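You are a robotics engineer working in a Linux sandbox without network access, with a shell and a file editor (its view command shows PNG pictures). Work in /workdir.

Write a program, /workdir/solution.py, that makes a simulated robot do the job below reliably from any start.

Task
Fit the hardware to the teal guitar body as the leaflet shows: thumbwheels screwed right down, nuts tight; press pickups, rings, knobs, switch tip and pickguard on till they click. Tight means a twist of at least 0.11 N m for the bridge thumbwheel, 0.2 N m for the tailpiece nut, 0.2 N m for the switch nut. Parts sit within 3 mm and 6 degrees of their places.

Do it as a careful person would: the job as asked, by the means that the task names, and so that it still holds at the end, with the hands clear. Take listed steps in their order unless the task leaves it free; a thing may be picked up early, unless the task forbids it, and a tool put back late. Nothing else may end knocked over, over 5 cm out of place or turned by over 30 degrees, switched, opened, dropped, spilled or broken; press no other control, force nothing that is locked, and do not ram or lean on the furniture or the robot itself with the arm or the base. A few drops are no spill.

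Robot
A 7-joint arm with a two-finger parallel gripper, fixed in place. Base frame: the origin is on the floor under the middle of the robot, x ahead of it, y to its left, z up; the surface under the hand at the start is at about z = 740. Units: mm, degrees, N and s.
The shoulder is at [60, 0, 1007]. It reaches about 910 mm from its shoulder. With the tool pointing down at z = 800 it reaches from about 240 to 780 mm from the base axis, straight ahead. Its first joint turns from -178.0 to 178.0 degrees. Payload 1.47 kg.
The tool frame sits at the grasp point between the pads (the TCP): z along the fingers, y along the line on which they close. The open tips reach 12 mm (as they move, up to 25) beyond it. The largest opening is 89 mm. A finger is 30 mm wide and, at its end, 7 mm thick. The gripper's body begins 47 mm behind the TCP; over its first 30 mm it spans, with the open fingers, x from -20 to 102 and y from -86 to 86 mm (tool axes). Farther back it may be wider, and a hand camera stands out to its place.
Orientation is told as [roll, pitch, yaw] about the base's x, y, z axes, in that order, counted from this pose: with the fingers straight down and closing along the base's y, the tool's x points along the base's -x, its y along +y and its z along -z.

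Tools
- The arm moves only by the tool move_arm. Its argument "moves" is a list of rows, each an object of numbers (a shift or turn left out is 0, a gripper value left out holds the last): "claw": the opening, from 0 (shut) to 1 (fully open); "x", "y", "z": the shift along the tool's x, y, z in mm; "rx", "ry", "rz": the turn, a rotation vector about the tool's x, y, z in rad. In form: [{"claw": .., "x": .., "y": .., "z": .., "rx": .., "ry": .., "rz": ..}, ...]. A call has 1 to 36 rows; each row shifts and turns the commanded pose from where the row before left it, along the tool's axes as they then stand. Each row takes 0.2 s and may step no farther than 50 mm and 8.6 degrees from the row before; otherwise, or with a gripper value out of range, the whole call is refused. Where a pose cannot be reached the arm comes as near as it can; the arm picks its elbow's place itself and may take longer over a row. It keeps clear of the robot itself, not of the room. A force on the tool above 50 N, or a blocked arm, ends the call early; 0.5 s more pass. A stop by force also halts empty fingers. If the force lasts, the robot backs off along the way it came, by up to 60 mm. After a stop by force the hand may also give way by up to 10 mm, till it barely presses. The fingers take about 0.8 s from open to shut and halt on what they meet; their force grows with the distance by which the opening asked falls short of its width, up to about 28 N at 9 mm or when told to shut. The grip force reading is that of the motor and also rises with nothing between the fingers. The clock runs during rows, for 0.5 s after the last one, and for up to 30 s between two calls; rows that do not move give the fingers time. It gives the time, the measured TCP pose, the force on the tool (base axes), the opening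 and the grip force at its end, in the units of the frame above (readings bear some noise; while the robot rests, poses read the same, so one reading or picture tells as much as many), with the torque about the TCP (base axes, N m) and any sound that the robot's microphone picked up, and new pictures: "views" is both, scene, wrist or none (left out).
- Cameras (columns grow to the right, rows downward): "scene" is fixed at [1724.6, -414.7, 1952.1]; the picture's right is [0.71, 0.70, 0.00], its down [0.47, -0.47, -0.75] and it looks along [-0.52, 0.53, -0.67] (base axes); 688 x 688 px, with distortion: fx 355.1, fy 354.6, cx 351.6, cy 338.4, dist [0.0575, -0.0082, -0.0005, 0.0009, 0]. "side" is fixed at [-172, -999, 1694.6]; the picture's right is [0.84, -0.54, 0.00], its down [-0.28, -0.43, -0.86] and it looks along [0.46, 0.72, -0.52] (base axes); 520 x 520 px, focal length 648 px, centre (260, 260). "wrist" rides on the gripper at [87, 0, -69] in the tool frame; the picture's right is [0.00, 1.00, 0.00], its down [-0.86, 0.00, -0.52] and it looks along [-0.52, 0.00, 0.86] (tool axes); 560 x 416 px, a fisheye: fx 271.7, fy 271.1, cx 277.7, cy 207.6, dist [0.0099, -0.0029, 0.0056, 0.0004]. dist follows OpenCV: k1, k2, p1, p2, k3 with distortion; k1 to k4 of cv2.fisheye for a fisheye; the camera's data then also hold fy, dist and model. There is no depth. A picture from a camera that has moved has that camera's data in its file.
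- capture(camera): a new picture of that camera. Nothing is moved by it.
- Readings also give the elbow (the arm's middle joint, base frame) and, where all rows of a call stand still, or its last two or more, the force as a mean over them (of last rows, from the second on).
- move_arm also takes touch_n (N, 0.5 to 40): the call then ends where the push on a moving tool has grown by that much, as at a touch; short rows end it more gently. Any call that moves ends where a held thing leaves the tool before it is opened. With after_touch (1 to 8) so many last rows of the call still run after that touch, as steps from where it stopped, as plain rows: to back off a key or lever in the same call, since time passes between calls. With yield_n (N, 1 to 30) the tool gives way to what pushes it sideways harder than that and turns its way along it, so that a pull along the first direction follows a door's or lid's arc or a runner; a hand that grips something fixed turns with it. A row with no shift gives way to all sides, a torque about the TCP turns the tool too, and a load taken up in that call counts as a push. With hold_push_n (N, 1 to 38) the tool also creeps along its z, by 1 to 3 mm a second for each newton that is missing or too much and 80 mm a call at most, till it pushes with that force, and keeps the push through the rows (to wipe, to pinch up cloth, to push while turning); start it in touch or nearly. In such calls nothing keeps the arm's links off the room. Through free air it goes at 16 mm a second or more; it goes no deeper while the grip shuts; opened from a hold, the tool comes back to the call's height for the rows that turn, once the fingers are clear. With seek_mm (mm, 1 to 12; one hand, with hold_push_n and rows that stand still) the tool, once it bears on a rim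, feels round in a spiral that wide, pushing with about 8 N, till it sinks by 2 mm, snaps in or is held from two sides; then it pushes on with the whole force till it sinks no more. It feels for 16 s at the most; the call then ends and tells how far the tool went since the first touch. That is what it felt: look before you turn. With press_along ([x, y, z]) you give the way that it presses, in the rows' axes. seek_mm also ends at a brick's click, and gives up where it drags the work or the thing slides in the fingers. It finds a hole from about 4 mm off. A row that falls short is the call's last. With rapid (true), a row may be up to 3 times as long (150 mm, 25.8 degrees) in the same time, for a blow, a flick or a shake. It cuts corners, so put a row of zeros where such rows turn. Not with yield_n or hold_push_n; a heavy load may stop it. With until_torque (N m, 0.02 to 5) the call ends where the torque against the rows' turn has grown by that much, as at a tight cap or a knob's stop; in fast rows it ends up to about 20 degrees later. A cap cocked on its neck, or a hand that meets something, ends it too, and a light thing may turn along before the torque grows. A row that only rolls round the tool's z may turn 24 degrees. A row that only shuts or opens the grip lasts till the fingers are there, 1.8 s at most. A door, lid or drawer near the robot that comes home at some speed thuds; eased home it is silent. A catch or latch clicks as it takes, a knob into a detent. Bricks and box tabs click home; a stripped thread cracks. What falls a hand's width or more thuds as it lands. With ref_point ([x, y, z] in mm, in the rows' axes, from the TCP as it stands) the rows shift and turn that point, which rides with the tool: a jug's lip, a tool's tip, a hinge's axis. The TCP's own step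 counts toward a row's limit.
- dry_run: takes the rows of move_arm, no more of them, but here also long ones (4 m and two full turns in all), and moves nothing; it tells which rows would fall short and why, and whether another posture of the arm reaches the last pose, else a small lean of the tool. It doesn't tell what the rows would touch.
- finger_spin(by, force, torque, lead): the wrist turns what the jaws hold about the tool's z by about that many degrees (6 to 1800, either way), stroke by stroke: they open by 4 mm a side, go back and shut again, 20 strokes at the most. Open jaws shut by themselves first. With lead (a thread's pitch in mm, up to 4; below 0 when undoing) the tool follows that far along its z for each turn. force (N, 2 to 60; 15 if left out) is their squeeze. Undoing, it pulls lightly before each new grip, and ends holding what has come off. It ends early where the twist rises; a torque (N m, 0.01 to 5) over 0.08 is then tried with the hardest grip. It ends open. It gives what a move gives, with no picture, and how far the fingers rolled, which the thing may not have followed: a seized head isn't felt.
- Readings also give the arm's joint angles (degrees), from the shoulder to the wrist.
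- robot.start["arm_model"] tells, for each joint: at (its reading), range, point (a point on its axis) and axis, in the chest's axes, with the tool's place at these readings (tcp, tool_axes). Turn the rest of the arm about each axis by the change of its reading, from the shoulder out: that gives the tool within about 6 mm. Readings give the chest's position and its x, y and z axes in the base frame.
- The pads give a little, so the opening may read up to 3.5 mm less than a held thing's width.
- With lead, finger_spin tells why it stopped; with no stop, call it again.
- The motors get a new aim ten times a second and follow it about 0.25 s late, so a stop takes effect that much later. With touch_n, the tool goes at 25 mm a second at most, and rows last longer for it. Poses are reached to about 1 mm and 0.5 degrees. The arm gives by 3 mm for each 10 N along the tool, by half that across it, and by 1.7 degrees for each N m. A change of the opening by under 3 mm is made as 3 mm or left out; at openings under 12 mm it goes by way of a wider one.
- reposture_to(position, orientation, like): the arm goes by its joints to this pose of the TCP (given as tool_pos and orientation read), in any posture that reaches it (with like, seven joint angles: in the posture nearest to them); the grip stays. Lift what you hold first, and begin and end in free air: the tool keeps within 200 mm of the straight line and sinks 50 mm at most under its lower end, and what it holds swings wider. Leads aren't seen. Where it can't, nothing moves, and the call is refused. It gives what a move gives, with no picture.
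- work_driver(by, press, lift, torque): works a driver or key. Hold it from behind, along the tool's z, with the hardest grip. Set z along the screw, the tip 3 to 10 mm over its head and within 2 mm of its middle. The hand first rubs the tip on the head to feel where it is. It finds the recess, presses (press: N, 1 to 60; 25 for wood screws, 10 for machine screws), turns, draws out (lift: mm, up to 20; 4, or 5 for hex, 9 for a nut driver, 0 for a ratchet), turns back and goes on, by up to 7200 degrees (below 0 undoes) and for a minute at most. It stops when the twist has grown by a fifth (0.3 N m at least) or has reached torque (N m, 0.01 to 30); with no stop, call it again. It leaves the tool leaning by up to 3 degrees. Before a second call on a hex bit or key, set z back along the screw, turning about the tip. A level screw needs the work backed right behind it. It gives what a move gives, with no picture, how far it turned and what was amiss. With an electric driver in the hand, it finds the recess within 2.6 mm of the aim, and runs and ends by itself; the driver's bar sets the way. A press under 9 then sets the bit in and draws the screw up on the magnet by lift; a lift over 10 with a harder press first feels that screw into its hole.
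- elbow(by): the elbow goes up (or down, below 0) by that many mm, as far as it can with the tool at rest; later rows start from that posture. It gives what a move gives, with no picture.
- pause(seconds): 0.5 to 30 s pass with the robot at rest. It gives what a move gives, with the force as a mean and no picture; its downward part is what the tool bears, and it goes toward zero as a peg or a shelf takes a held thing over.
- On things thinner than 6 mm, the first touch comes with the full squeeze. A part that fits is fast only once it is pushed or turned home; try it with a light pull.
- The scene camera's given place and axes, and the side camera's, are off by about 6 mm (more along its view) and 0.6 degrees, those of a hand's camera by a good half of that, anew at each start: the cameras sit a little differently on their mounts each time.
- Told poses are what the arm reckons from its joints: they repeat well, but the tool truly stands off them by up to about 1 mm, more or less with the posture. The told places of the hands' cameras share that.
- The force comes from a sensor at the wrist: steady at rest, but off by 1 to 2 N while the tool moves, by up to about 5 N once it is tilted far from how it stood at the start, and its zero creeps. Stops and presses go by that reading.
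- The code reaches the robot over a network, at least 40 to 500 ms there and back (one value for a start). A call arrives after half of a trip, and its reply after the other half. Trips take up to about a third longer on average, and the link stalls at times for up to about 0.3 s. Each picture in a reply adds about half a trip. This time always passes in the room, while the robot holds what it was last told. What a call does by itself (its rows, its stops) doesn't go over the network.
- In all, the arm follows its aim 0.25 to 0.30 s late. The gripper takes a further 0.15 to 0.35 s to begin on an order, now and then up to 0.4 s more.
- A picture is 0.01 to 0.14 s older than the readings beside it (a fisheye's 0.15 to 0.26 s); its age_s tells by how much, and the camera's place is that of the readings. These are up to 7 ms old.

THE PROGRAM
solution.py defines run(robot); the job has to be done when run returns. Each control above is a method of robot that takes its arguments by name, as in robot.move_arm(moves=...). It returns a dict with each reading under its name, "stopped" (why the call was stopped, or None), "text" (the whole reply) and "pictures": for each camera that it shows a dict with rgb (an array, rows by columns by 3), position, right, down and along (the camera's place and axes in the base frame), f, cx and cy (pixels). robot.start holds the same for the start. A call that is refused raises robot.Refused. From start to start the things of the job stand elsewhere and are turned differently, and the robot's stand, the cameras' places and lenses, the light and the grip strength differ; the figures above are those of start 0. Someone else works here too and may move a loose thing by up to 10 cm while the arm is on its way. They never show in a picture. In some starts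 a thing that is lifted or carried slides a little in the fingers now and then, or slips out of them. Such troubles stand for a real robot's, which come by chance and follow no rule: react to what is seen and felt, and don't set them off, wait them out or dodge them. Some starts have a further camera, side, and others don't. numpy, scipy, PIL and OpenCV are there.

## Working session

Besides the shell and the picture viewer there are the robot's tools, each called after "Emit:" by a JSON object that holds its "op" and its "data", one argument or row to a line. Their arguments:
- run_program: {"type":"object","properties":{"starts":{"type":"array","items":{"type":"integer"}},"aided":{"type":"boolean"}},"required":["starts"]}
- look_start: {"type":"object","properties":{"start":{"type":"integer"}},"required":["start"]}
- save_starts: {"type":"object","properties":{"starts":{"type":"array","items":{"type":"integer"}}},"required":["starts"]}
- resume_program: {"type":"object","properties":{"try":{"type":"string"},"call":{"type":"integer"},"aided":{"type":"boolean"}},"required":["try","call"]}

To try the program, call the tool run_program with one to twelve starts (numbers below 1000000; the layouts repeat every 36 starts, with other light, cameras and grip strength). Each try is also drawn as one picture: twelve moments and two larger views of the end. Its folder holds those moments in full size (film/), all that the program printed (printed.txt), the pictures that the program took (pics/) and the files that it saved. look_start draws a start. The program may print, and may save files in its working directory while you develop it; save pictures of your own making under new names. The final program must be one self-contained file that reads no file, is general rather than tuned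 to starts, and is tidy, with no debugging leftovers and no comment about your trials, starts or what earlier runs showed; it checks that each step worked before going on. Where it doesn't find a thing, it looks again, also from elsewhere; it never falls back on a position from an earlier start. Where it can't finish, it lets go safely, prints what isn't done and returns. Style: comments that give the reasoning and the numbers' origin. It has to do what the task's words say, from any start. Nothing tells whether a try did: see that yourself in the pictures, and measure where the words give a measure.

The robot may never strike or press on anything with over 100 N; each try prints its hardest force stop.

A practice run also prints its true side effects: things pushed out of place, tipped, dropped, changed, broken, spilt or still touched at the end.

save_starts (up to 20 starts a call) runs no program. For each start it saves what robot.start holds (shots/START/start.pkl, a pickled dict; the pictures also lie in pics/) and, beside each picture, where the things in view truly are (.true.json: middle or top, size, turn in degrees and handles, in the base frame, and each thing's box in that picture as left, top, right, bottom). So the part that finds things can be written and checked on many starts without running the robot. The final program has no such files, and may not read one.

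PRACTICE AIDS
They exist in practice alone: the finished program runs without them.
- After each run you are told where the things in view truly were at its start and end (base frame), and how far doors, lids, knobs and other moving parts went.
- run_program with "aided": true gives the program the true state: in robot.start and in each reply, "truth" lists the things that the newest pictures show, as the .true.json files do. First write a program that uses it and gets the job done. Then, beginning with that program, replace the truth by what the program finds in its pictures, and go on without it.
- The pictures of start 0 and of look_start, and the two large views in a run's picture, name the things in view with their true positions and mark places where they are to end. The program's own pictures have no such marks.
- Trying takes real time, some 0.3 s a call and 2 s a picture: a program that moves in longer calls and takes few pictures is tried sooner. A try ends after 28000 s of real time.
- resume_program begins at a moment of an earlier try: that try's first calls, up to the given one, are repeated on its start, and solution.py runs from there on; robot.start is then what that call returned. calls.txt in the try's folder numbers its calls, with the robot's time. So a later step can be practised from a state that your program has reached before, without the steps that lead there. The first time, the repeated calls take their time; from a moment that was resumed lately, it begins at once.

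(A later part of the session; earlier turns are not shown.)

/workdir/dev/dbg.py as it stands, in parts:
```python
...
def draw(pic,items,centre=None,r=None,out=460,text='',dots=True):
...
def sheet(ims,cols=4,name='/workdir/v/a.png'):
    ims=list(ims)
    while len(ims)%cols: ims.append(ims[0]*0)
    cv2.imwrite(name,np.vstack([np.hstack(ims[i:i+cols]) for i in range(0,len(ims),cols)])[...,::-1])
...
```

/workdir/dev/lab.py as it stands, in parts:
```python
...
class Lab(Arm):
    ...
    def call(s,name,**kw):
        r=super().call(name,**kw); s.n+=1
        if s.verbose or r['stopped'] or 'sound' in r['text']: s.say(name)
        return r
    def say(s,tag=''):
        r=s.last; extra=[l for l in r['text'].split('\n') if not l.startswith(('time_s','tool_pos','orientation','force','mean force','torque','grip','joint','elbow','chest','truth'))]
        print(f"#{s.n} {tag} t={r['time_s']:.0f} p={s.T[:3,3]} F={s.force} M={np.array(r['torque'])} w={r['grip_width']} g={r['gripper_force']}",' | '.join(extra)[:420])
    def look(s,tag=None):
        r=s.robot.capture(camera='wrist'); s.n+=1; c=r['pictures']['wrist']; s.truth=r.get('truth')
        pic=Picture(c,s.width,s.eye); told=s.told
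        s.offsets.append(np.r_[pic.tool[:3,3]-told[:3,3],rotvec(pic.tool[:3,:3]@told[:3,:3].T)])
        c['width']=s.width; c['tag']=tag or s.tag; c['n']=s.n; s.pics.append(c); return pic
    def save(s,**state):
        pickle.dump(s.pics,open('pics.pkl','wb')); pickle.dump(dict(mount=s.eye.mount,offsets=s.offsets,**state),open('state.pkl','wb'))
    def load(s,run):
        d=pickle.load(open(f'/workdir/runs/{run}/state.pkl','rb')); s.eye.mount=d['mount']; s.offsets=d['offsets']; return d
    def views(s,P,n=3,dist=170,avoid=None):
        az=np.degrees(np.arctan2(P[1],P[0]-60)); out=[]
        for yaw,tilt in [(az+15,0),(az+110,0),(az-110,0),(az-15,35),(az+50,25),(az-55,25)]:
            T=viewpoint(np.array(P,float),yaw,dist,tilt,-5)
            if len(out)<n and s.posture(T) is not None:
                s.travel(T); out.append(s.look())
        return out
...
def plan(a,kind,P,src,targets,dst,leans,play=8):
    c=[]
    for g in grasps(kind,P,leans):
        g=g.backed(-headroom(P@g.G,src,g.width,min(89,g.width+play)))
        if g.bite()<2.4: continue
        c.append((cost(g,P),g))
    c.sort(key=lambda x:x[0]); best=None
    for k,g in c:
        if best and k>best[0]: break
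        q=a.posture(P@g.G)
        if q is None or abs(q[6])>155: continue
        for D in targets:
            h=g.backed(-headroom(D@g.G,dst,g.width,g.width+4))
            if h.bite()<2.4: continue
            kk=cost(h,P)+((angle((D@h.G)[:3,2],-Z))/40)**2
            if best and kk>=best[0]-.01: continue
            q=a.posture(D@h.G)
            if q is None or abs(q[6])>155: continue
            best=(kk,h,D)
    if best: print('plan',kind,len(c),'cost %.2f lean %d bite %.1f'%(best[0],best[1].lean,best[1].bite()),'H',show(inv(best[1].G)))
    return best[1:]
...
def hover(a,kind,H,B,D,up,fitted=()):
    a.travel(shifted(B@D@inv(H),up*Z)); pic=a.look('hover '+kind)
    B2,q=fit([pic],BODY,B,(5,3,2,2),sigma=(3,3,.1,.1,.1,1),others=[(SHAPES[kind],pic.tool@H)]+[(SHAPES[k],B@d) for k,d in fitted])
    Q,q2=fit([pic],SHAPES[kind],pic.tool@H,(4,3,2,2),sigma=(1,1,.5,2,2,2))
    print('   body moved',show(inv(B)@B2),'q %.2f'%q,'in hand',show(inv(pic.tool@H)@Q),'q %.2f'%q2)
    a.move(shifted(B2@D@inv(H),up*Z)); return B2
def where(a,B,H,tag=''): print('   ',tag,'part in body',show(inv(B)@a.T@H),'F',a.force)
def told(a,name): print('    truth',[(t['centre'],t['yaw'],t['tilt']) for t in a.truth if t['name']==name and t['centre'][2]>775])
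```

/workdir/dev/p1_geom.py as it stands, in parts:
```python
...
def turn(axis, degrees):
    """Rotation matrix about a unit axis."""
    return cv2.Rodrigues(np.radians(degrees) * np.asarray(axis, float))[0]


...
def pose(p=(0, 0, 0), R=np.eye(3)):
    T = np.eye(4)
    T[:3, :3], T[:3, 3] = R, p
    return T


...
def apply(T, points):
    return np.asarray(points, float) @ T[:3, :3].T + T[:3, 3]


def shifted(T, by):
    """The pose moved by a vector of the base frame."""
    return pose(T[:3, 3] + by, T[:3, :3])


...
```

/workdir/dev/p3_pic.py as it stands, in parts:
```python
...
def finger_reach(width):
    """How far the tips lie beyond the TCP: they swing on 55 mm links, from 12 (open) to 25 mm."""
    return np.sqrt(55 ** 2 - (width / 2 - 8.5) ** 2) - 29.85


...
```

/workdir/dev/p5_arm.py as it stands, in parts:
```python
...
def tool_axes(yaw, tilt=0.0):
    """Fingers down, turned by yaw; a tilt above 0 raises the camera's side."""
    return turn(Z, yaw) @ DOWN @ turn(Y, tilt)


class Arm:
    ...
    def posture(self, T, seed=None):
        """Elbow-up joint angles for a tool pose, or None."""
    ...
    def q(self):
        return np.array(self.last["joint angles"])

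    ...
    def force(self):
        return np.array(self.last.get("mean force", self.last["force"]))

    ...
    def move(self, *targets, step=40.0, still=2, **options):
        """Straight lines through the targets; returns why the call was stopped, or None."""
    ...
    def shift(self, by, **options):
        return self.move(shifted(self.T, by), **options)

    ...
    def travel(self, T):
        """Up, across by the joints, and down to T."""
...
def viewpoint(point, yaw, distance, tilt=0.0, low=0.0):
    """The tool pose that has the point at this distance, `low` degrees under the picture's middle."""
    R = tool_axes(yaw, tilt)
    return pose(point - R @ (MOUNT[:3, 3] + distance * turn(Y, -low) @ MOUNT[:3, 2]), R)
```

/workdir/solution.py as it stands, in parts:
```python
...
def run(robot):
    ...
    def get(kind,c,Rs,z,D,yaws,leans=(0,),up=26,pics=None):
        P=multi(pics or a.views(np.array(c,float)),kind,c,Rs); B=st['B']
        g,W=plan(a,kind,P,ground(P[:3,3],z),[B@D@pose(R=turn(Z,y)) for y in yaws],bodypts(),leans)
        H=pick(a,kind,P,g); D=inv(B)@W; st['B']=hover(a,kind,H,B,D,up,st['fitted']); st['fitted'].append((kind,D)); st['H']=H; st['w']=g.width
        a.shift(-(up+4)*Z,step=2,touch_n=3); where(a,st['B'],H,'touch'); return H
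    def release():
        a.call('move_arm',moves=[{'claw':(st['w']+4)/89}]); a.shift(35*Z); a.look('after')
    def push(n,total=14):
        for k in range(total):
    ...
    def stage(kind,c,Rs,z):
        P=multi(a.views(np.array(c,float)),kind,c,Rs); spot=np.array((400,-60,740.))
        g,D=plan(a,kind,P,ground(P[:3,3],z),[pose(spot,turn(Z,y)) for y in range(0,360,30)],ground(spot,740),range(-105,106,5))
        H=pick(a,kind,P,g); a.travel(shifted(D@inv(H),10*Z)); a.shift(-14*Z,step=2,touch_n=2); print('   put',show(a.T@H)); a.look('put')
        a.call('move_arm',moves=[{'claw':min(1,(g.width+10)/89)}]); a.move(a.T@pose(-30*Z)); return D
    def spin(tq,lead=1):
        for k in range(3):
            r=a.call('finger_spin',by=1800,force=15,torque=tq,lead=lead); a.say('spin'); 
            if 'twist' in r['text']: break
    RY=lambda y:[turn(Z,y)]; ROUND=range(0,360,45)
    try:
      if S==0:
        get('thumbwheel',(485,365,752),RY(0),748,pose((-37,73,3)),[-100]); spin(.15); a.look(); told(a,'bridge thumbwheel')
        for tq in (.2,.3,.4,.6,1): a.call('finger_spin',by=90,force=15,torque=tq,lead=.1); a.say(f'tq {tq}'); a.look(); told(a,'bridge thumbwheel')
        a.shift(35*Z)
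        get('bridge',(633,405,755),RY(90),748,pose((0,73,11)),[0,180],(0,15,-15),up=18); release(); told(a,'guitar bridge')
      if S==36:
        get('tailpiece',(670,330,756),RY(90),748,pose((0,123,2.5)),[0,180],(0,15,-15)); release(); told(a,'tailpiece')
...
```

```bash
cd /workdir; for s in 0 36 72 108 144 180; do echo == $s; cat runs/012_start$s/log.txt | sed 's/the commanded pose now lies.*//; s/  */ /g' | cut -c1-250 | grep -v "^ z .* 0\.[0-9]*\]$"; done
```

```text
== 0
body [612.99 40.33 783.99 0.12 0.21 -0.69] 0.6870136653837634 mount [ 90.17 2.96 -72.53 -31.74 -0.06 89.95]
thumbwheel [485.55 365.61 747.95 -0.31 -1.7 0.83] q 0.68 next 0.00
plan thumbwheel 24 cost 0.99 lean 0 bite 6.4 H [ 0. 0. 26.66 180. 0. 165. ]
#29 gripped thumbwheel t=54 p=[485.27 365.55 775.01] F=[-0.17 0.15 0.24] M=[-0.02 -0.04 -0.01] w=21.6 g=27.6 
 in hand [-0.37 -0.02 -0.18 0.5 1.17 0. ] q 0.51 F [-0.44 0.13 0.16]
 body moved [-0.32 -0.14 0.07 0.07 0.02 -0.06] q 0.61 in hand [-0.59 0.15 -0.27 0.48 1.57 0.01] q 0.64
#37 move_arm t=65 p=[577. 113.25 833.09] F=[-0.1 0.2 0. ] M=[-0.04 -0.01 -0.01] w=21.6 g=27.8 stopped in row 6: the force on the tool changed by as much as was asked; 
 touch part in body [-36.83 72.89 21.98 -0.09 0.29 -99.97] F [-0.1 0.2 0. ]
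#38 finger_spin t=87 p=[577.5 113.45 829.39] F=[-0.3 1.46 0.11] M=[-0.03 -0.01 0.01] w=4.3 g=26.5 fingers rolled: 240.0 | strokes: 2 | stopped: the grip shut on nothing
#38 spin t=87 p=[577.5 113.45 829.39] F=[-0.3 1.46 0.11] M=[-0.03 -0.01 0.01] w=4.3 g=26.5 fingers rolled: 240.0 | strokes: 2 | stopped: the grip shut on nothing
#39 spin t=148 p=[576.8 113.35 829.39] F=[-0.1 0.15 0.2 ] M=[-0.02 -0.05 -0.01] w=12.7 g=0.1 fingers rolled: 674.0 | strokes: 7
#40 spin t=211 p=[576.8 113.75 828.89] F=[ 0.03 -0.03 0.01] M=[ 0.03 0.01 -0.01] w=12.7 g=0.0 fingers rolled: 940.0 | strokes: 6
 truth [([576.0, 113.0, 794.0], -75.0, 0)]
#42 tq 0.2 t=232 p=[576.78 113.33 828.58] F=[ 0.09 0.14 -0.07] M=[-0.01 0. 0. ] w=12.7 g=0.0 fingers rolled: 90.0 | strokes: 2
 truth [([576.0, 113.0, 794.0], -75.0, 0)]
#44 tq 0.3 t=246 p=[576.74 113.72 828.47] F=[ 0.46 -0.3 0.02] M=[ 0.01 0.03 -0.01] w=12.7 g=0.1 fingers rolled: 90.0 | strokes: 2
 truth [([576.0, 113.0, 794.0], -75.0, 0)]
#46 tq 0.4 t=267 p=[576.63 113.34 828.27] F=[0.18 0.06 0.03] M=[-0.01 0.04 -0.01] w=12.7 g=0.0 fingers rolled: 90.0 | strokes: 2
 truth [([575.0, 113.0, 794.0], -75.0, 0)]
#48 tq 0.6 t=281 p=[576.83 113.44 828.07] F=[ 0.05 0.02 -0.09] M=[ 0. 0. -0.01] w=12.7 g=0.0 fingers rolled: 90.0 | strokes: 2
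 truth [([575.0, 113.0, 794.0], -75.0, 0)]
#50 tq 1 t=302 p=[576.03 113.64 827.85] F=[ 0.04 0. -0.12] M=[ 0.02 0.02 -0.02] w=12.7 g=0.1 fingers rolled: 90.0 | strokes: 2
 truth [([575.0, 113.0, 794.0], -75.0, 0)]
bridge [633.29 405.7 747.63 0.37 -0.25 89.59] q 0.75 next 0.00
plan bridge 110 cost 0.65 lean 0 bite 9.9 H [ 0. 0. 26.68 180. 0. 180. ]
#70 gripped bridge t=335 p=[633.21 405.98 773.88] F=[-0.21 -0.16 0.18] M=[-0.02 -0.02 0. ] w=14.0 g=28.1 
 in hand [-0.21 -0.04 0.44 0.27 -0.48 -0.24] q 0.53 F [-0.16 -0.52 -0.07]
 body moved [-0.37 0.55 0.1 -0.16 0.03 0.17] q 0.68 in hand [-0.07 0.09 0.38 -0.16 -0.73 0.04] q 0.52
#78 move_arm t=349 p=[613.3 113.96 824.37] F=[ 0. -0.1 0.2] M=[ 0.01 0. -0.01] w=14.0 g=28.0 stopped in row 10: the force on the tool changed by as much as was asked; 
 touch part in body [ 0.08 73.23 13.49 0.03 -0. -179.73] F [ 0. -0.1 0.2]
 truth [([613.0, 113.0, 801.0], 90.0, 9)]
== 36
body [611.94 39.4 784. 0.15 0.23 -0.82] 0.7558230804385118 mount [ 84.68 -2.95 -67.9 -31.31 -0.01 90.04]
tailpiece [669.64 329.95 748.41 0.18 0.01 89.49] q 0.65 next 0.00
plan tailpiece 66 cost 0.51 lean 0 bite 12.3 H [ 0. 0. 25.79 180. 0. 180. ]
#29 gripped tailpiece t=62 p=[670. 330.55 773.95] F=[ 0.33 -0.06 -0.01] M=[-0.05 0.07 0. ] w=20.0 g=27.7 
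 in hand [-0.18 0.1 -0.1 -0.29 0.33 -0.48] q 0.74 F [ 0.07 0.01 -0.63]
 body moved [-0.55 0.01 0.05 -0.1 -0.01 0.01] q 0.82 in hand [-0.19 0.18 -0.08 -0.21 0.23 -0.39] q 0.71
#37 move_arm t=77 p=[613.61 162.92 812.93] F=[-0.3 -0.1 -0.3] M=[0.01 0. 0. ] w=20.0 g=27.4 stopped in row 15: the force on the tool changed by as much as was asked; 
 touch part in body [ 0.34 123.54 2.99 -0. -0.09 -179.85] F [-0.3 -0.1 -0.3]
 truth [([615.0, 163.0, 795.0], 89.0, 0)]
tailpiece nut [598.75 349.78 748.53 -0.37 -0.36 0.19] q 0.66 next 0.00
plan tailpiece nut 24 cost 0.55 lean 0 bite 11.0 H [ 0. 0. 27. 180. 0. 90.]
#58 gripped tailpiece nut t=114 p=[598.32 350.55 776.23] F=[ 0.12 -0.11 -0.23] M=[0.01 0.03 0. ] w=24.9 g=27.7 
 in hand [-0.02 0.53 -0.3 3.78 -0.19 -0. ] q 0.58 F [ 0.05 -0.33 -0.12]
 body moved [-0.16 -0.14 0.02 -0.02 -0.05 0.01] q 0.80 in hand [ 0.41 0.3 -0.18 2.51 -1.32 -0.03] q 0.63
#66 move_arm t=127 p=[572.65 162.95 828.23] F=[ 0.4 -0.1 0.4] M=[0. 0.04 0.01] w=24.9 g=27.8 stopped in row 8: the force on the tool changed by as much as was asked; 
 touch part in body [-40.49 123.2 16.97 -0.13 0.13 -90.36] F [ 0.4 -0.1 0.4]
 truth [([572.0, 163.0, 819.0], 180.0, 1)]
#67 spin t=196 p=[572.55 163.05 828.33] F=[ 0.4 0.05 -0.09] M=[-0.01 0.05 0. ] w=38.1 g=0.0 fingers rolled: 1070.0 | strokes: 7
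#68 spin t=260 p=[571.75 163.15 828.23] F=[ 0.28 -0.01 -0.36] M=[0. 0.04 0. ] w=37.6 g=0.1 fingers rolled: 900.0 | strokes: 6
#69 finger_spin t=306 p=[572.35 162.95 828.93] F=[ 0.29 0.08 -0.33] M=[-0.02 0.01 -0.01] w=37.6 g=0.0 fingers rolled: 206.0 | strokes: 5 | stopped: the twist at the wrist rose to the torque asked for
#69 spin t=306 p=[572.35 162.95 828.93] F=[ 0.29 0.08 -0.33] M=[-0.02 0.01 -0.01] w=37.6 g=0.0 fingers rolled: 206.0 | strokes: 5 | stopped: the twist at the wrist rose to the torque asked for
 truth [([572.0, 163.0, 800.0], 170.0, 0)]
#71 tq 0.35 t=316 p=[571.74 162.85 829.22] F=[ 0.34 0.2 -0.19] M=[-0.03 0.06 -0.01] w=37.6 g=0.0 fingers rolled: 90.0 | strokes: 2
 truth [([572.0, 163.0, 800.0], 169.0, 0)]
#73 tq 0.5 t=327 p=[572.13 163.35 829.31] F=[ 0.35 0.05 -0.21] M=[-0.02 0.03 0. ] w=36.7 g=0.1 fingers rolled: 90.0 | strokes: 2
 truth [([572.0, 163.0, 800.0], 168.0, 0)]
#75 tq 1 t=349 p=[571.73 162.66 829.2 ] F=[ 0.46 0.32 -0.46] M=[-0.04 0.03 0. ] w=37.6 g=0.0 fingers rolled: 90.0 | strokes: 2
 truth [([572.0, 163.0, 800.0], 168.0, 0)]
== 72
body [611.45 39.04 783.99 0.25 0.26 -0.84] 0.6706940077830222 mount [ 87.81 4.18 -71.56 -31.44 0.23 89.9 ]
bridge pickup [ 510.36 -315.56 748.64 0.09 0.19 -0.65] q 0.47 next 0.00
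plan bridge pickup 8 cost 0.79 lean 0 bite 11.6 H [ 0. 0. 36.52 180. 0. 180. ]
#29 gripped bridge pickup t=53 p=[ 510.59 -315.11 785.61] F=[0.09 0.08 0.11] M=[-0.05 -0.02 -0.01] w=38.0 g=28.4 
 in hand [-0.03 -0.07 -0.12 0.4 -0.9 -0.37] q 0.43 F [-0.47 0.17 -1. ]
 body moved [ 0.19 -0.06 0.06 -0.17 0.03 -0.08] q 0.62 in hand [-0.26 0.42 0.26 0.71 -0.76 -0.09] q 0.42
#37 move_arm t=65 p=[612.43 63.69 811.13] F=[-0.6 0.1 0.2] M=[-0.02 -0.05 0. ] w=38.0 g=27.0 stopped in row 12: the force on the tool changed by as much as was asked; 
 touch part in body [ 0.15 24.83 -9.47 -0.1 -0.16 179.83] F [-0.6 0.1 0.2]
 z -9.6 [ 0.19 -0.56 1.59]
 z -9.7 [-0.91 -0.83 4.11]
 z -9.7 [-0.5 -0.2 5.33]
 z -9.7 [-1.13 -0.2 6.79]
 z -9.7 [-2.16 -0.34 8.49]
 z -9.8 [-3.27 -0.48 10.22]
 z -9.8 [-3.46 -0.51 10.66]
 z -9.8 [-4.46 -0.65 12.41]
 z -9.8 [-5.5 -0.81 14.17]
 z -9.8 [-6.49 -0.96 15.96]
 z -9.8 [-7.51 -1.1 17.72]
 z -9.8 [-8.51 -1.26 19.49]
 z -9.9 [-9.5 -1.37 21.24]
 z -9.9 [-10.5 -1.51 23.01]
 truth [([613.0, 65.0, 787.0], 89.0, 0)]
ring [ 610.67 -280.89 749.47 0.05 0.18 -0.52] q 0.69 next 0.00
plan ring 10 cost 0.90 lean 0 bite 7.0 H [ 0. 0. 23.6 180. 0. 180. ]
#72 gripped ring t=118 p=[ 611.48 -280.66 773.03] F=[-0.09 -0.18 0.32] M=[ 0.04 -0.01 0. ] w=49.9 g=27.4 
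 in hand [-0.59 -0.18 0.05 -0.12 -1.05 -0.25] q 0.53 F [-0.05 0.11 0.15]
 body moved [-0.17 0.03 0.06 -0.17 0.03 0.01] q 0.61 in hand [-0.54 0.06 -0.08 0.35 -0.84 -0.02] q 0.63
#80 move_arm t=130 p=[611.97 63.96 810.64] F=[-0.3 -0.2 0.2] M=[ 0.02 -0.03 0. ] w=49.9 g=27.6 stopped in row 13: the force on the tool changed by as much as was asked; 
 touch part in body [ 0.02 24.99 2.97 -0.17 0.17 179.92] F [-0.3 -0.2 0.2]
 z 3.0 [-1.06 -0.27 2.02]
 z 2.9 [-1.88 -0.38 4.16]
 z 2.9 [-2.85 -0.52 5.92]
 z 2.9 [-3.9 -0.63 7.65]
 z 2.8 [-4.92 -0.74 9.44]
 z 2.8 [-5.92 -0.92 11.14]
 z 2.8 [-6.93 -1.01 12.97]
 z 2.8 [-6.41 -0.4 14.08]
 z 2.7 [-8.82 -1.2 16.43]
 z 2.7 [-8.45 -0.65 17.54]
 z 2.7 [-9.23 -0.64 19.25]
 z 2.7 [-10.15 -0.75 20.88]
 z 2.7 [-11.24 -0.9 22.7 ]
 z 2.7 [-12.27 -1. 24.51]
 truth [([613.0, 64.0, 790.0], 89.0, 0)]
neck pickup [ 337.01 -304.38 739.69 -1.54 -0.07 -124.41] q 0.50 next 0.00
plan neck pickup 8 cost 0.79 lean 0 bite 11.7 H [ 0. 0. 30.64 180. 0. 90. ]
#115 gripped neck pickup t=180 p=[ 337.56 -305.04 770.35] F=[-0.12 -0.12 0.08] M=[-0.01 -0.03 -0.02] w=69.9 g=27.5 
 in hand [-0.21 1.06 0.72 2.11 0.24 -0.46] q 0.55 F [-0.21 0.09 -1.03]
 body moved [ 0.96 0.08 0.03 -0.07 0.01 0.02] q 0.71 in hand [-0.22 1.14 0.65 2.3 0.22 -0.36] q 0.50
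#123 move_arm t=191 p=[611.65 -50.45 804.13] F=[-0.5 -0.1 0.4] M=[ 0.02 -0.02 0. ] w=69.9 g=27.7 stopped in row 12: the force on the tool changed by as much as was asked; 
 touch part in body [ 0.53 -89.61 -10.91 -0.05 -0.08 0.2 ] F [-0.5 -0.1 0.4]
 z -11.0 [ 0.12 -0.56 1.66]
 z -11.0 [-0.16 -0.42 2.72]
 z -11.1 [-0.68 -0.35 4.25]
 z -11.2 [-0.52 0.2 5.48]
 z -11.2 [-3.02 -0.02 7.99]
 z -11.3 [-1.46 0.02 8.56]
 z -11.3 [-3.54 0.77 10.92]
 z -11.4 [-3.23 0.25 12.1 ]
 z -11.4 [-4.08 0.24 13.82]
 z -11.6 [-5.2 0.33 15.62]
 z -11.6 [-6.29 0.39 17.38]
 z -11.7 [-7.25 0.39 19.24]
 z -11.7 [-8.16 0.45 21.05]
 z -11.7 [-9.19 0.48 22.96]
 truth [([612.0, -49.0, 787.0], -90.0, 0)]
== 108
body [612.73 40.11 784. 0.15 0.18 -0.84] 0.7823520014719498 mount [ 86.1 0.21 -70.25 -31.31 0.15 89.98]
control plate [718. 365. 756. 0. 0. 90.] q 0.00 next 0.00
== 144
body [612.64 39.28 784.01 0.09 0.09 -1.01] 0.7570575484859502 mount [ 85.16 -0.42 -67.6 -31.23 0.39 90. ]
switch tip [ 634.93 305.2 754.78 88.87 -0.63 -104.52] q 0.74 next 0.74
plan switch tip 82 cost 5.96 lean -20 bite 3.2 H [ -7.26 -0. 34.42 -160. 0.22 89.41]
#29 gripped switch tip t=54 p=[606.52 312.14 773.38] F=[-0.93 0.82 -1.32] M=[ 0. -0.27 -0.19] w=11.8 g=27.1 
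 in hand [ 0.35 -0.17 1.06 -0.15 -0.51 0.02] q 0.55 F [-1.1 0.61 -1.39]
== 180
body [611.94 40. 783.99 0.01 0.25 -0.19] 0.7758846215142466 mount [ 87.2 -2.02 -74.34 -31.29 -0.13 90.13]
pickguard [ 701.45 -325.73 760.35 1.8 -0.45 90.32] q 0.80 next 0.00
pickguard [ 701.45 -325.73 760.35 1.8 -0.45 90.32] q 0.80 next 0.00
plan pickguard 156 cost 0.99 lean 15 bite 8.4 H [ 2.51 0. 20.47 180. 15. 180. ]
#25 gripped pickguard t=40 p=[ 701.53 -318.35 779.44] F=[0.17 0.1 0.09] M=[0. 0.02 0.01] w=42.2 g=27.1 
 in hand [ 0.04 -0.38 -0.04 -1.88 1.22 0.45] q 0.68 F [-0.12 0.45 0.26]
 body moved [-0.73 0.46 0.03 -0.03 -0.02 0.04] q 0.83 in hand [ 0.12 -0.57 -0.07 -1.53 0.75 0.02] q 0.70
#33 move_arm t=51 p=[531.99 -45.49 815.64] F=[ 0.2 -0.6 0.6] M=[0. 0.02 0.01] w=42.2 g=27.2 stopped in row 13: the force on the tool changed by as much as was asked; 
 touch part in body [-79.07 -93.93 12.17 -0.12 0.11 90.1 ] F [ 0.2 -0.6 0.6]
 z 12.1 [ 1. -2.34 1.49]
 z 12.0 [ 0.28 -2.43 3.5 ]
 z 12.0 [ 0.17 -2.43 3.74]
 z 11.9 [-0.51 -2.35 5.66]
 z 11.7 [-1.13 -2.3 7.58]
 z 11.2 [-2.08 -2.31 9.74]
 z 11.0 [-2.96 -2.31 11.56]
 z 10.6 [-3.64 -2.18 13.06]
 z 10.6 [-4.09 -2.08 13.99]
 z 10.6 [-4.95 -1.97 15.87]
 z 10.5 [-5.84 -1.83 17.82]
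 z 10.3 [-6.6 -1.63 19.6 ]
 z 10.0 [-7.41 -1.42 21.29]
 z 9.9 [-8.89 -1.12 23.72]
```

```bash
cd /workdir; cat > /tmp/t.py <<'E'
import sys; sys.path.insert(0,'/workdir/dev')
from lab import *
def get(run):
    st=pickle.load(open(f'runs/{run}/state.pkl','rb')); e=Eye(); e.mount=st['mount']; p,_=load(run,e); return p,st
ims=[]
p,st=get('012_start180'); print([(x.tag,x.data['n']) for x in p]); B=st['B']
for x in p[4:7]: ims.append(draw(x,[(SHAPES['pickguard'],pose((701.45,-325.73,760.35),turn(Z,90.3)))],out=420))
for x in p[-3:]: ims.append(draw(x,[(BODY,B)],apply(B,(-79,-93,8)),r=90,out=420,dots=False))
p,st=get('012_start72'); print([(x.tag,x.data['n']) for x in p]); B=st['B']
ims.append(draw(p[-1],[(BODY,B)],apply(B,(0,-40,8)),r=170,out=420,dots=False))
p,st=get('012_start36'); print([(x.tag,x.data['n']) for x in p]); B=st['B']
ims.append(draw(p[-1],[(BODY,B)],apply(B,(-30,123,15)),r=100,out=420,dots=False))
sheet(ims,4)
E
python /tmp/t.py; grep -n . runs/012_start72/calls.txt | sed -n '50,56p;136,141p'
```

```text
[('cal', 3), ('cal', 6), ('cal', 9), ('cal', 12), ('guard', 15), ('guard', 19), ('held pickguard', 27), ('hover pickguard', 31), ('after', 50), ('guard', 54), ('guard', 58), ('guard', 62)]
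[('cal', 3), ('cal', 6), ('cal', 9), ('cal', 12), ('', 15), ('', 19), ('', 23), ('held bridge pickup', 31), ('hover bridge pickup', 35), ('after', 54), ('', 58), ('', 62), ('', 66), ('held ring', 74), ('hover ring', 78), ('after', 97), ('', 101), ('', 105), ('', 109), ('held neck pickup', 117), ('hover neck pickup', 121), ('after', 140)]
[('cal', 3), ('cal', 6), ('cal', 9), ('cal', 12), ('', 15), ('', 19), ('', 23), ('held tailpiece', 31), ('hover tailpiece', 35), ('after', 40), ('', 44), ('', 48), ('', 52), ('held tailpiece nut', 60), ('hover tailpiece nut', 64), ('', 70), ('', 72), ('', 74), ('', 76)]
50:50 81.4 s move_arm
51:51 82.6 s move_arm
52:52 84.7 s move_arm
53:53 86.0 s move_arm
54:54 86.2 s capture
55:55 87.4 s move_arm
56:56 91.3 s reposture_to
136:136 207.3 s move_arm
137:137 208.5 s move_arm
138:138 211.1 s move_arm
139:139 212.3 s move_arm
140:140 212.4 s capture
```

View /workdir/v/a.png

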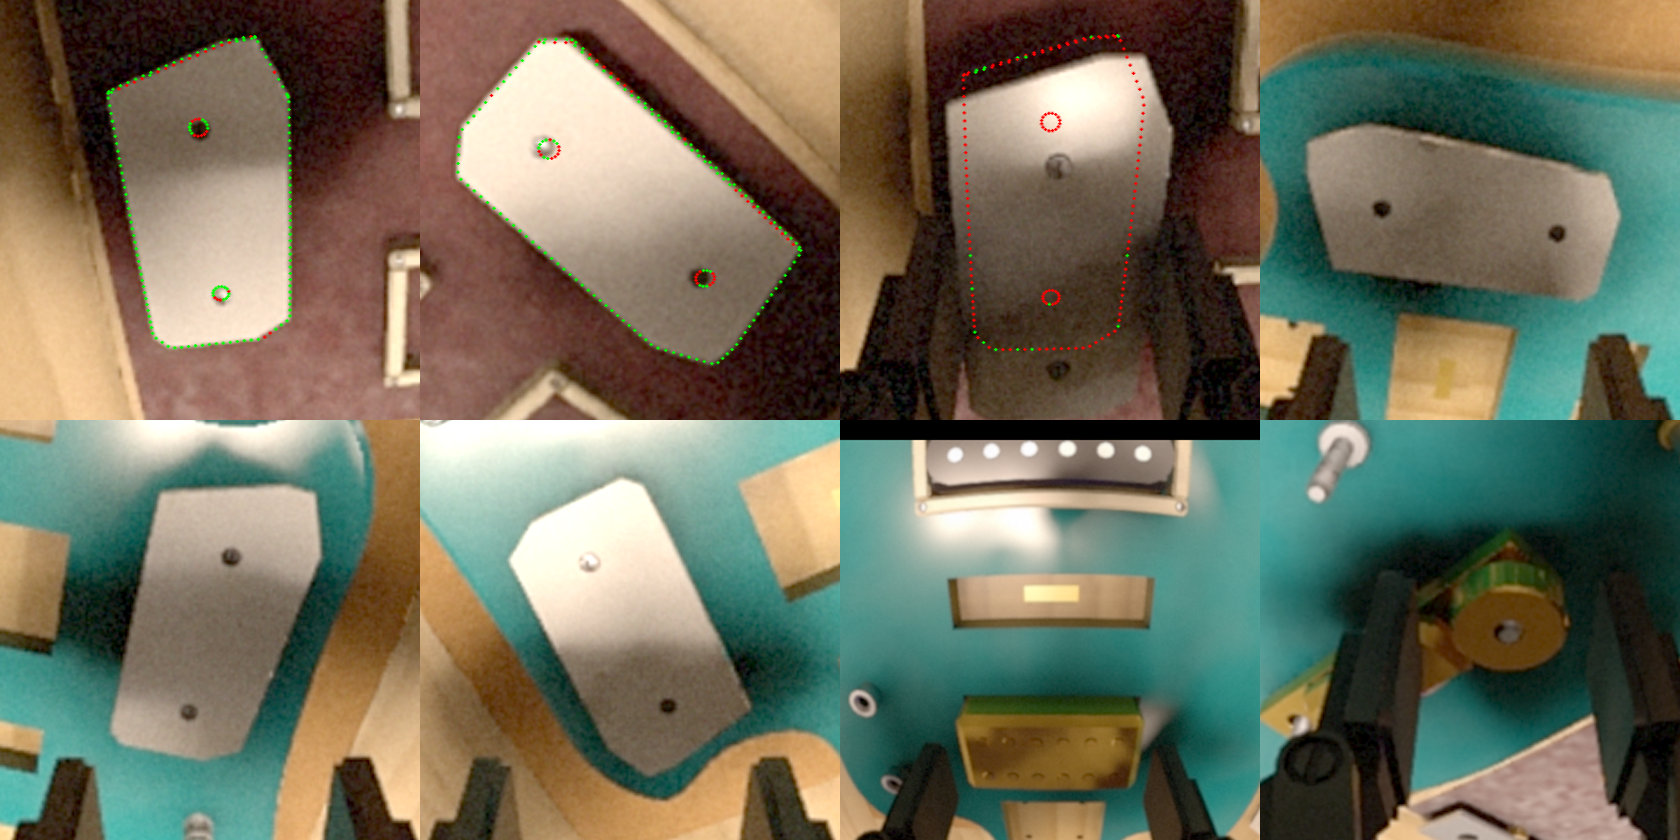

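```bash
cd /workdir; python - <<'E'
s=open('dev/lab.py').read()
s=s.replace("if s.verbose or r['stopped'] or 'sound' in r['text']: s.say(name)","if s.verbose or (r['stopped'] and 'as was asked' not in r['stopped']) or s.extra(): s.say(name)")
s=s.replace("""        r=s.last; extra=[l for l in r['text'].split('\\n') if not l.startswith(('time_s','tool_pos','orientation','force','mean force','torque','grip','joint','elbow','chest','truth'))]
""","""        r=s.last; extra=s.extra()
""")
s=s.replace("    def say(s","""    def extra(s): return [l for l in s.last['text'].split('\\n') if l and not l.startswith(('time_s','tool_pos','orientation','force','mean force','torque','grip','joint','elbow','chest','truth')) and 'as was asked' not in l]
    def say(s""")
s=s.replace("""    a.move(shifted(B2@D@inv(H),up*Z)); return B2""","""    H[:3,3]=(inv(pic.tool)@Q)[:3,3]*(1,.5,0)+H[:3,3]*(0,.5,1); a.move(shifted(B2@D@inv(H),up*Z)); return B2""")
s=s.replace("""            q=a.posture(D@h.G)
            if q is None or abs(q[6])>155: continue
""","""            q=a.posture(D@h.G)
            if q is None or abs(q[6])>155 or abs(q[4])>120 or q[3]>150: continue
""")
s=s.replace("""            T=viewpoint(np.array(P,float),yaw,dist,tilt,-5)
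""","""            T=viewpoint(np.array(P,float),yaw,dist,tilt,-5)
            if s.posture(T) is None: T=viewpoint(np.array(P,float),yaw,dist+30,tilt,-25)
""")
open('dev/lab.py','w').write(s)
s=open('solution.py').read()
s=s[:s.index("    RY=lambda")]
s=s.replace("a.shift(-(up+4)*Z,step=2,touch_n=3); where(a,st['B'],H,'touch'); return H","""a.shift(-(up+4)*Z,step=2,touch_n=3); where(a,st['B'],H,'touch')
        if kind in ('thumbwheel','tailpiece nut','switch nut') and (inv(st['B'])@a.T@H)[2,3]>D[2,3]+9:
            a.call('move_arm',moves=[{}]*3,hold_push_n=8,seek_mm=3); where(a,st['B'],H,'seek')
        return H""")
s+='''    def press(top,w=0,yaw=None,at=(0,0)):
        kind,D=st['fitted'][-1]; W=st['B']@D; R=a.T[:3,:3] if yaw is None else tool_axes(yaw); a.call('move_arm',moves=[{'claw':w/89}])
        T=pose(apply(W,(*at,top))+(finger_reach(w)+8)*Z,R); a.move(T); a.shift(-14*Z,step=2,touch_n=2)
        z=lambda: apply(inv(st['B']),a.T[:3,3])[2]-finger_reach(w)
        print('    press touch, tips at %.1f'%z())
        for k in range(14):
            a.shift(-2*Z,step=1,still=1); print('      %.1f'%z(),a.force,end='')
            if a.force[2]>43: break
        a.shift(28*Z); a.shift(-14*Z,step=2,touch_n=2); print('\\n    again touch, tips at %.1f'%z()); a.shift(30*Z); a.look('pressed')
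    RY=lambda y:[turn(Z,y)]; ROUND=range(0,360,45)
    try:
      if S==0:
        get('thumbwheel',(485,365,752),RY(0),748,pose((-37,73,3)),[-100]); spin(.15); a.look(); told(a,'bridge thumbwheel')
        a.call('move_arm',moves=[{'claw':0}]); a.say('shut')
        for k in range(12): a.call('move_arm',moves=[{'rz':.05},{}]); print('    tq',a.last['torque'][2],a.width)
        a.look(); told(a,'bridge thumbwheel')
        for k in range(16): a.call('move_arm',moves=[{'rz':-.05},{}]); print('    tq',a.last['torque'][2],a.width)
        a.look(); told(a,'bridge thumbwheel')
      if S==36:
        get('knob',(538,365,757),RY(0),748,pose((-94,77,5)),ROUND,up=20); release(); told(a,'dome knob'); press(18); told(a,'dome knob')
        get('ring',(612,-280,752),RY(0),748,pose((0,25,0)),[0,180],up=24); release(); press(8,41); told(a,'pickup ring')
      if S==72:
        get('bridge pickup',(512,-315,761),RY(0),748,pose((0,25,-11.3)),[0,180],up=20); release(); press(27.5); told(a,'bridge pickup')
        get('ring',(612,-280,752),RY(0),748,pose((0,25,0)),[0,180],up=24); release(); press(8,41); told(a,'pickup ring')
      if S==108:
        get('control plate',(718,365,757.5),[turn(Z,90),turn(Z,-90)],748,pose((-94,49,0),turn(Z,90)),[0],(0,15,-15,30,-30,45,-45),up=32); release(); told(a,'control plate')
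        get('switch nut',(485,303,752),RY(0),748,pose((-94,-15,3)),ROUND,up=30); spin(.27); a.look(); told(a,'switch nut')
        a.call('move_arm',moves=[{'claw':0}]); a.say('shut')
        for k in range(12): a.call('move_arm',moves=[{'rz':.05},{}]); print('    tq',a.last['torque'][2],a.width)
      if S==144:
        D=stage('switch tip',(625,308,754),[turn(Z,y)@turn(X,90) for y in range(0,360,30)],748)
        get('switch tip',D[:3,3]+10*Z,RY(0),740,pose((-94,-15,15)),ROUND,up=20); release(); told(a,'switch tip'); press(20); told(a,'switch tip')
      if S==180:
        c=np.array((703.5,-325,761.)); get('pickguard',c,RY(90),748,pose((-79,-93,8.3),turn(Z,90)),[0],(0,15,-15,30,-30,45,-45),up=24); release(); press(3,0,90)
        a.views(apply(st['B'],(-79,-93,8)),3)
        a.travel(viewpoint(apply(st['B'],(-79,-93,5)),180,150,50)); a.look('under')
      if S==216:
        D=stage('middle pickup',(497,-235,757),[turn(Z,172)@turn(X,s) for s in (90,-90)],748)
        get('middle pickup',D[:3,3]+13.5*Z,[D[:3,:3]],740,pose((0,-32,-11.3)),[0,180],up=20); release(); press(27); told(a,'middle pickup')
    except Exception as e:
        import traceback; traceback.print_exc(file=sys.stdout)
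    finally: a.save(**st)
'''
open('solution.py','w').write(s)
E
```

```text
(no output)
```

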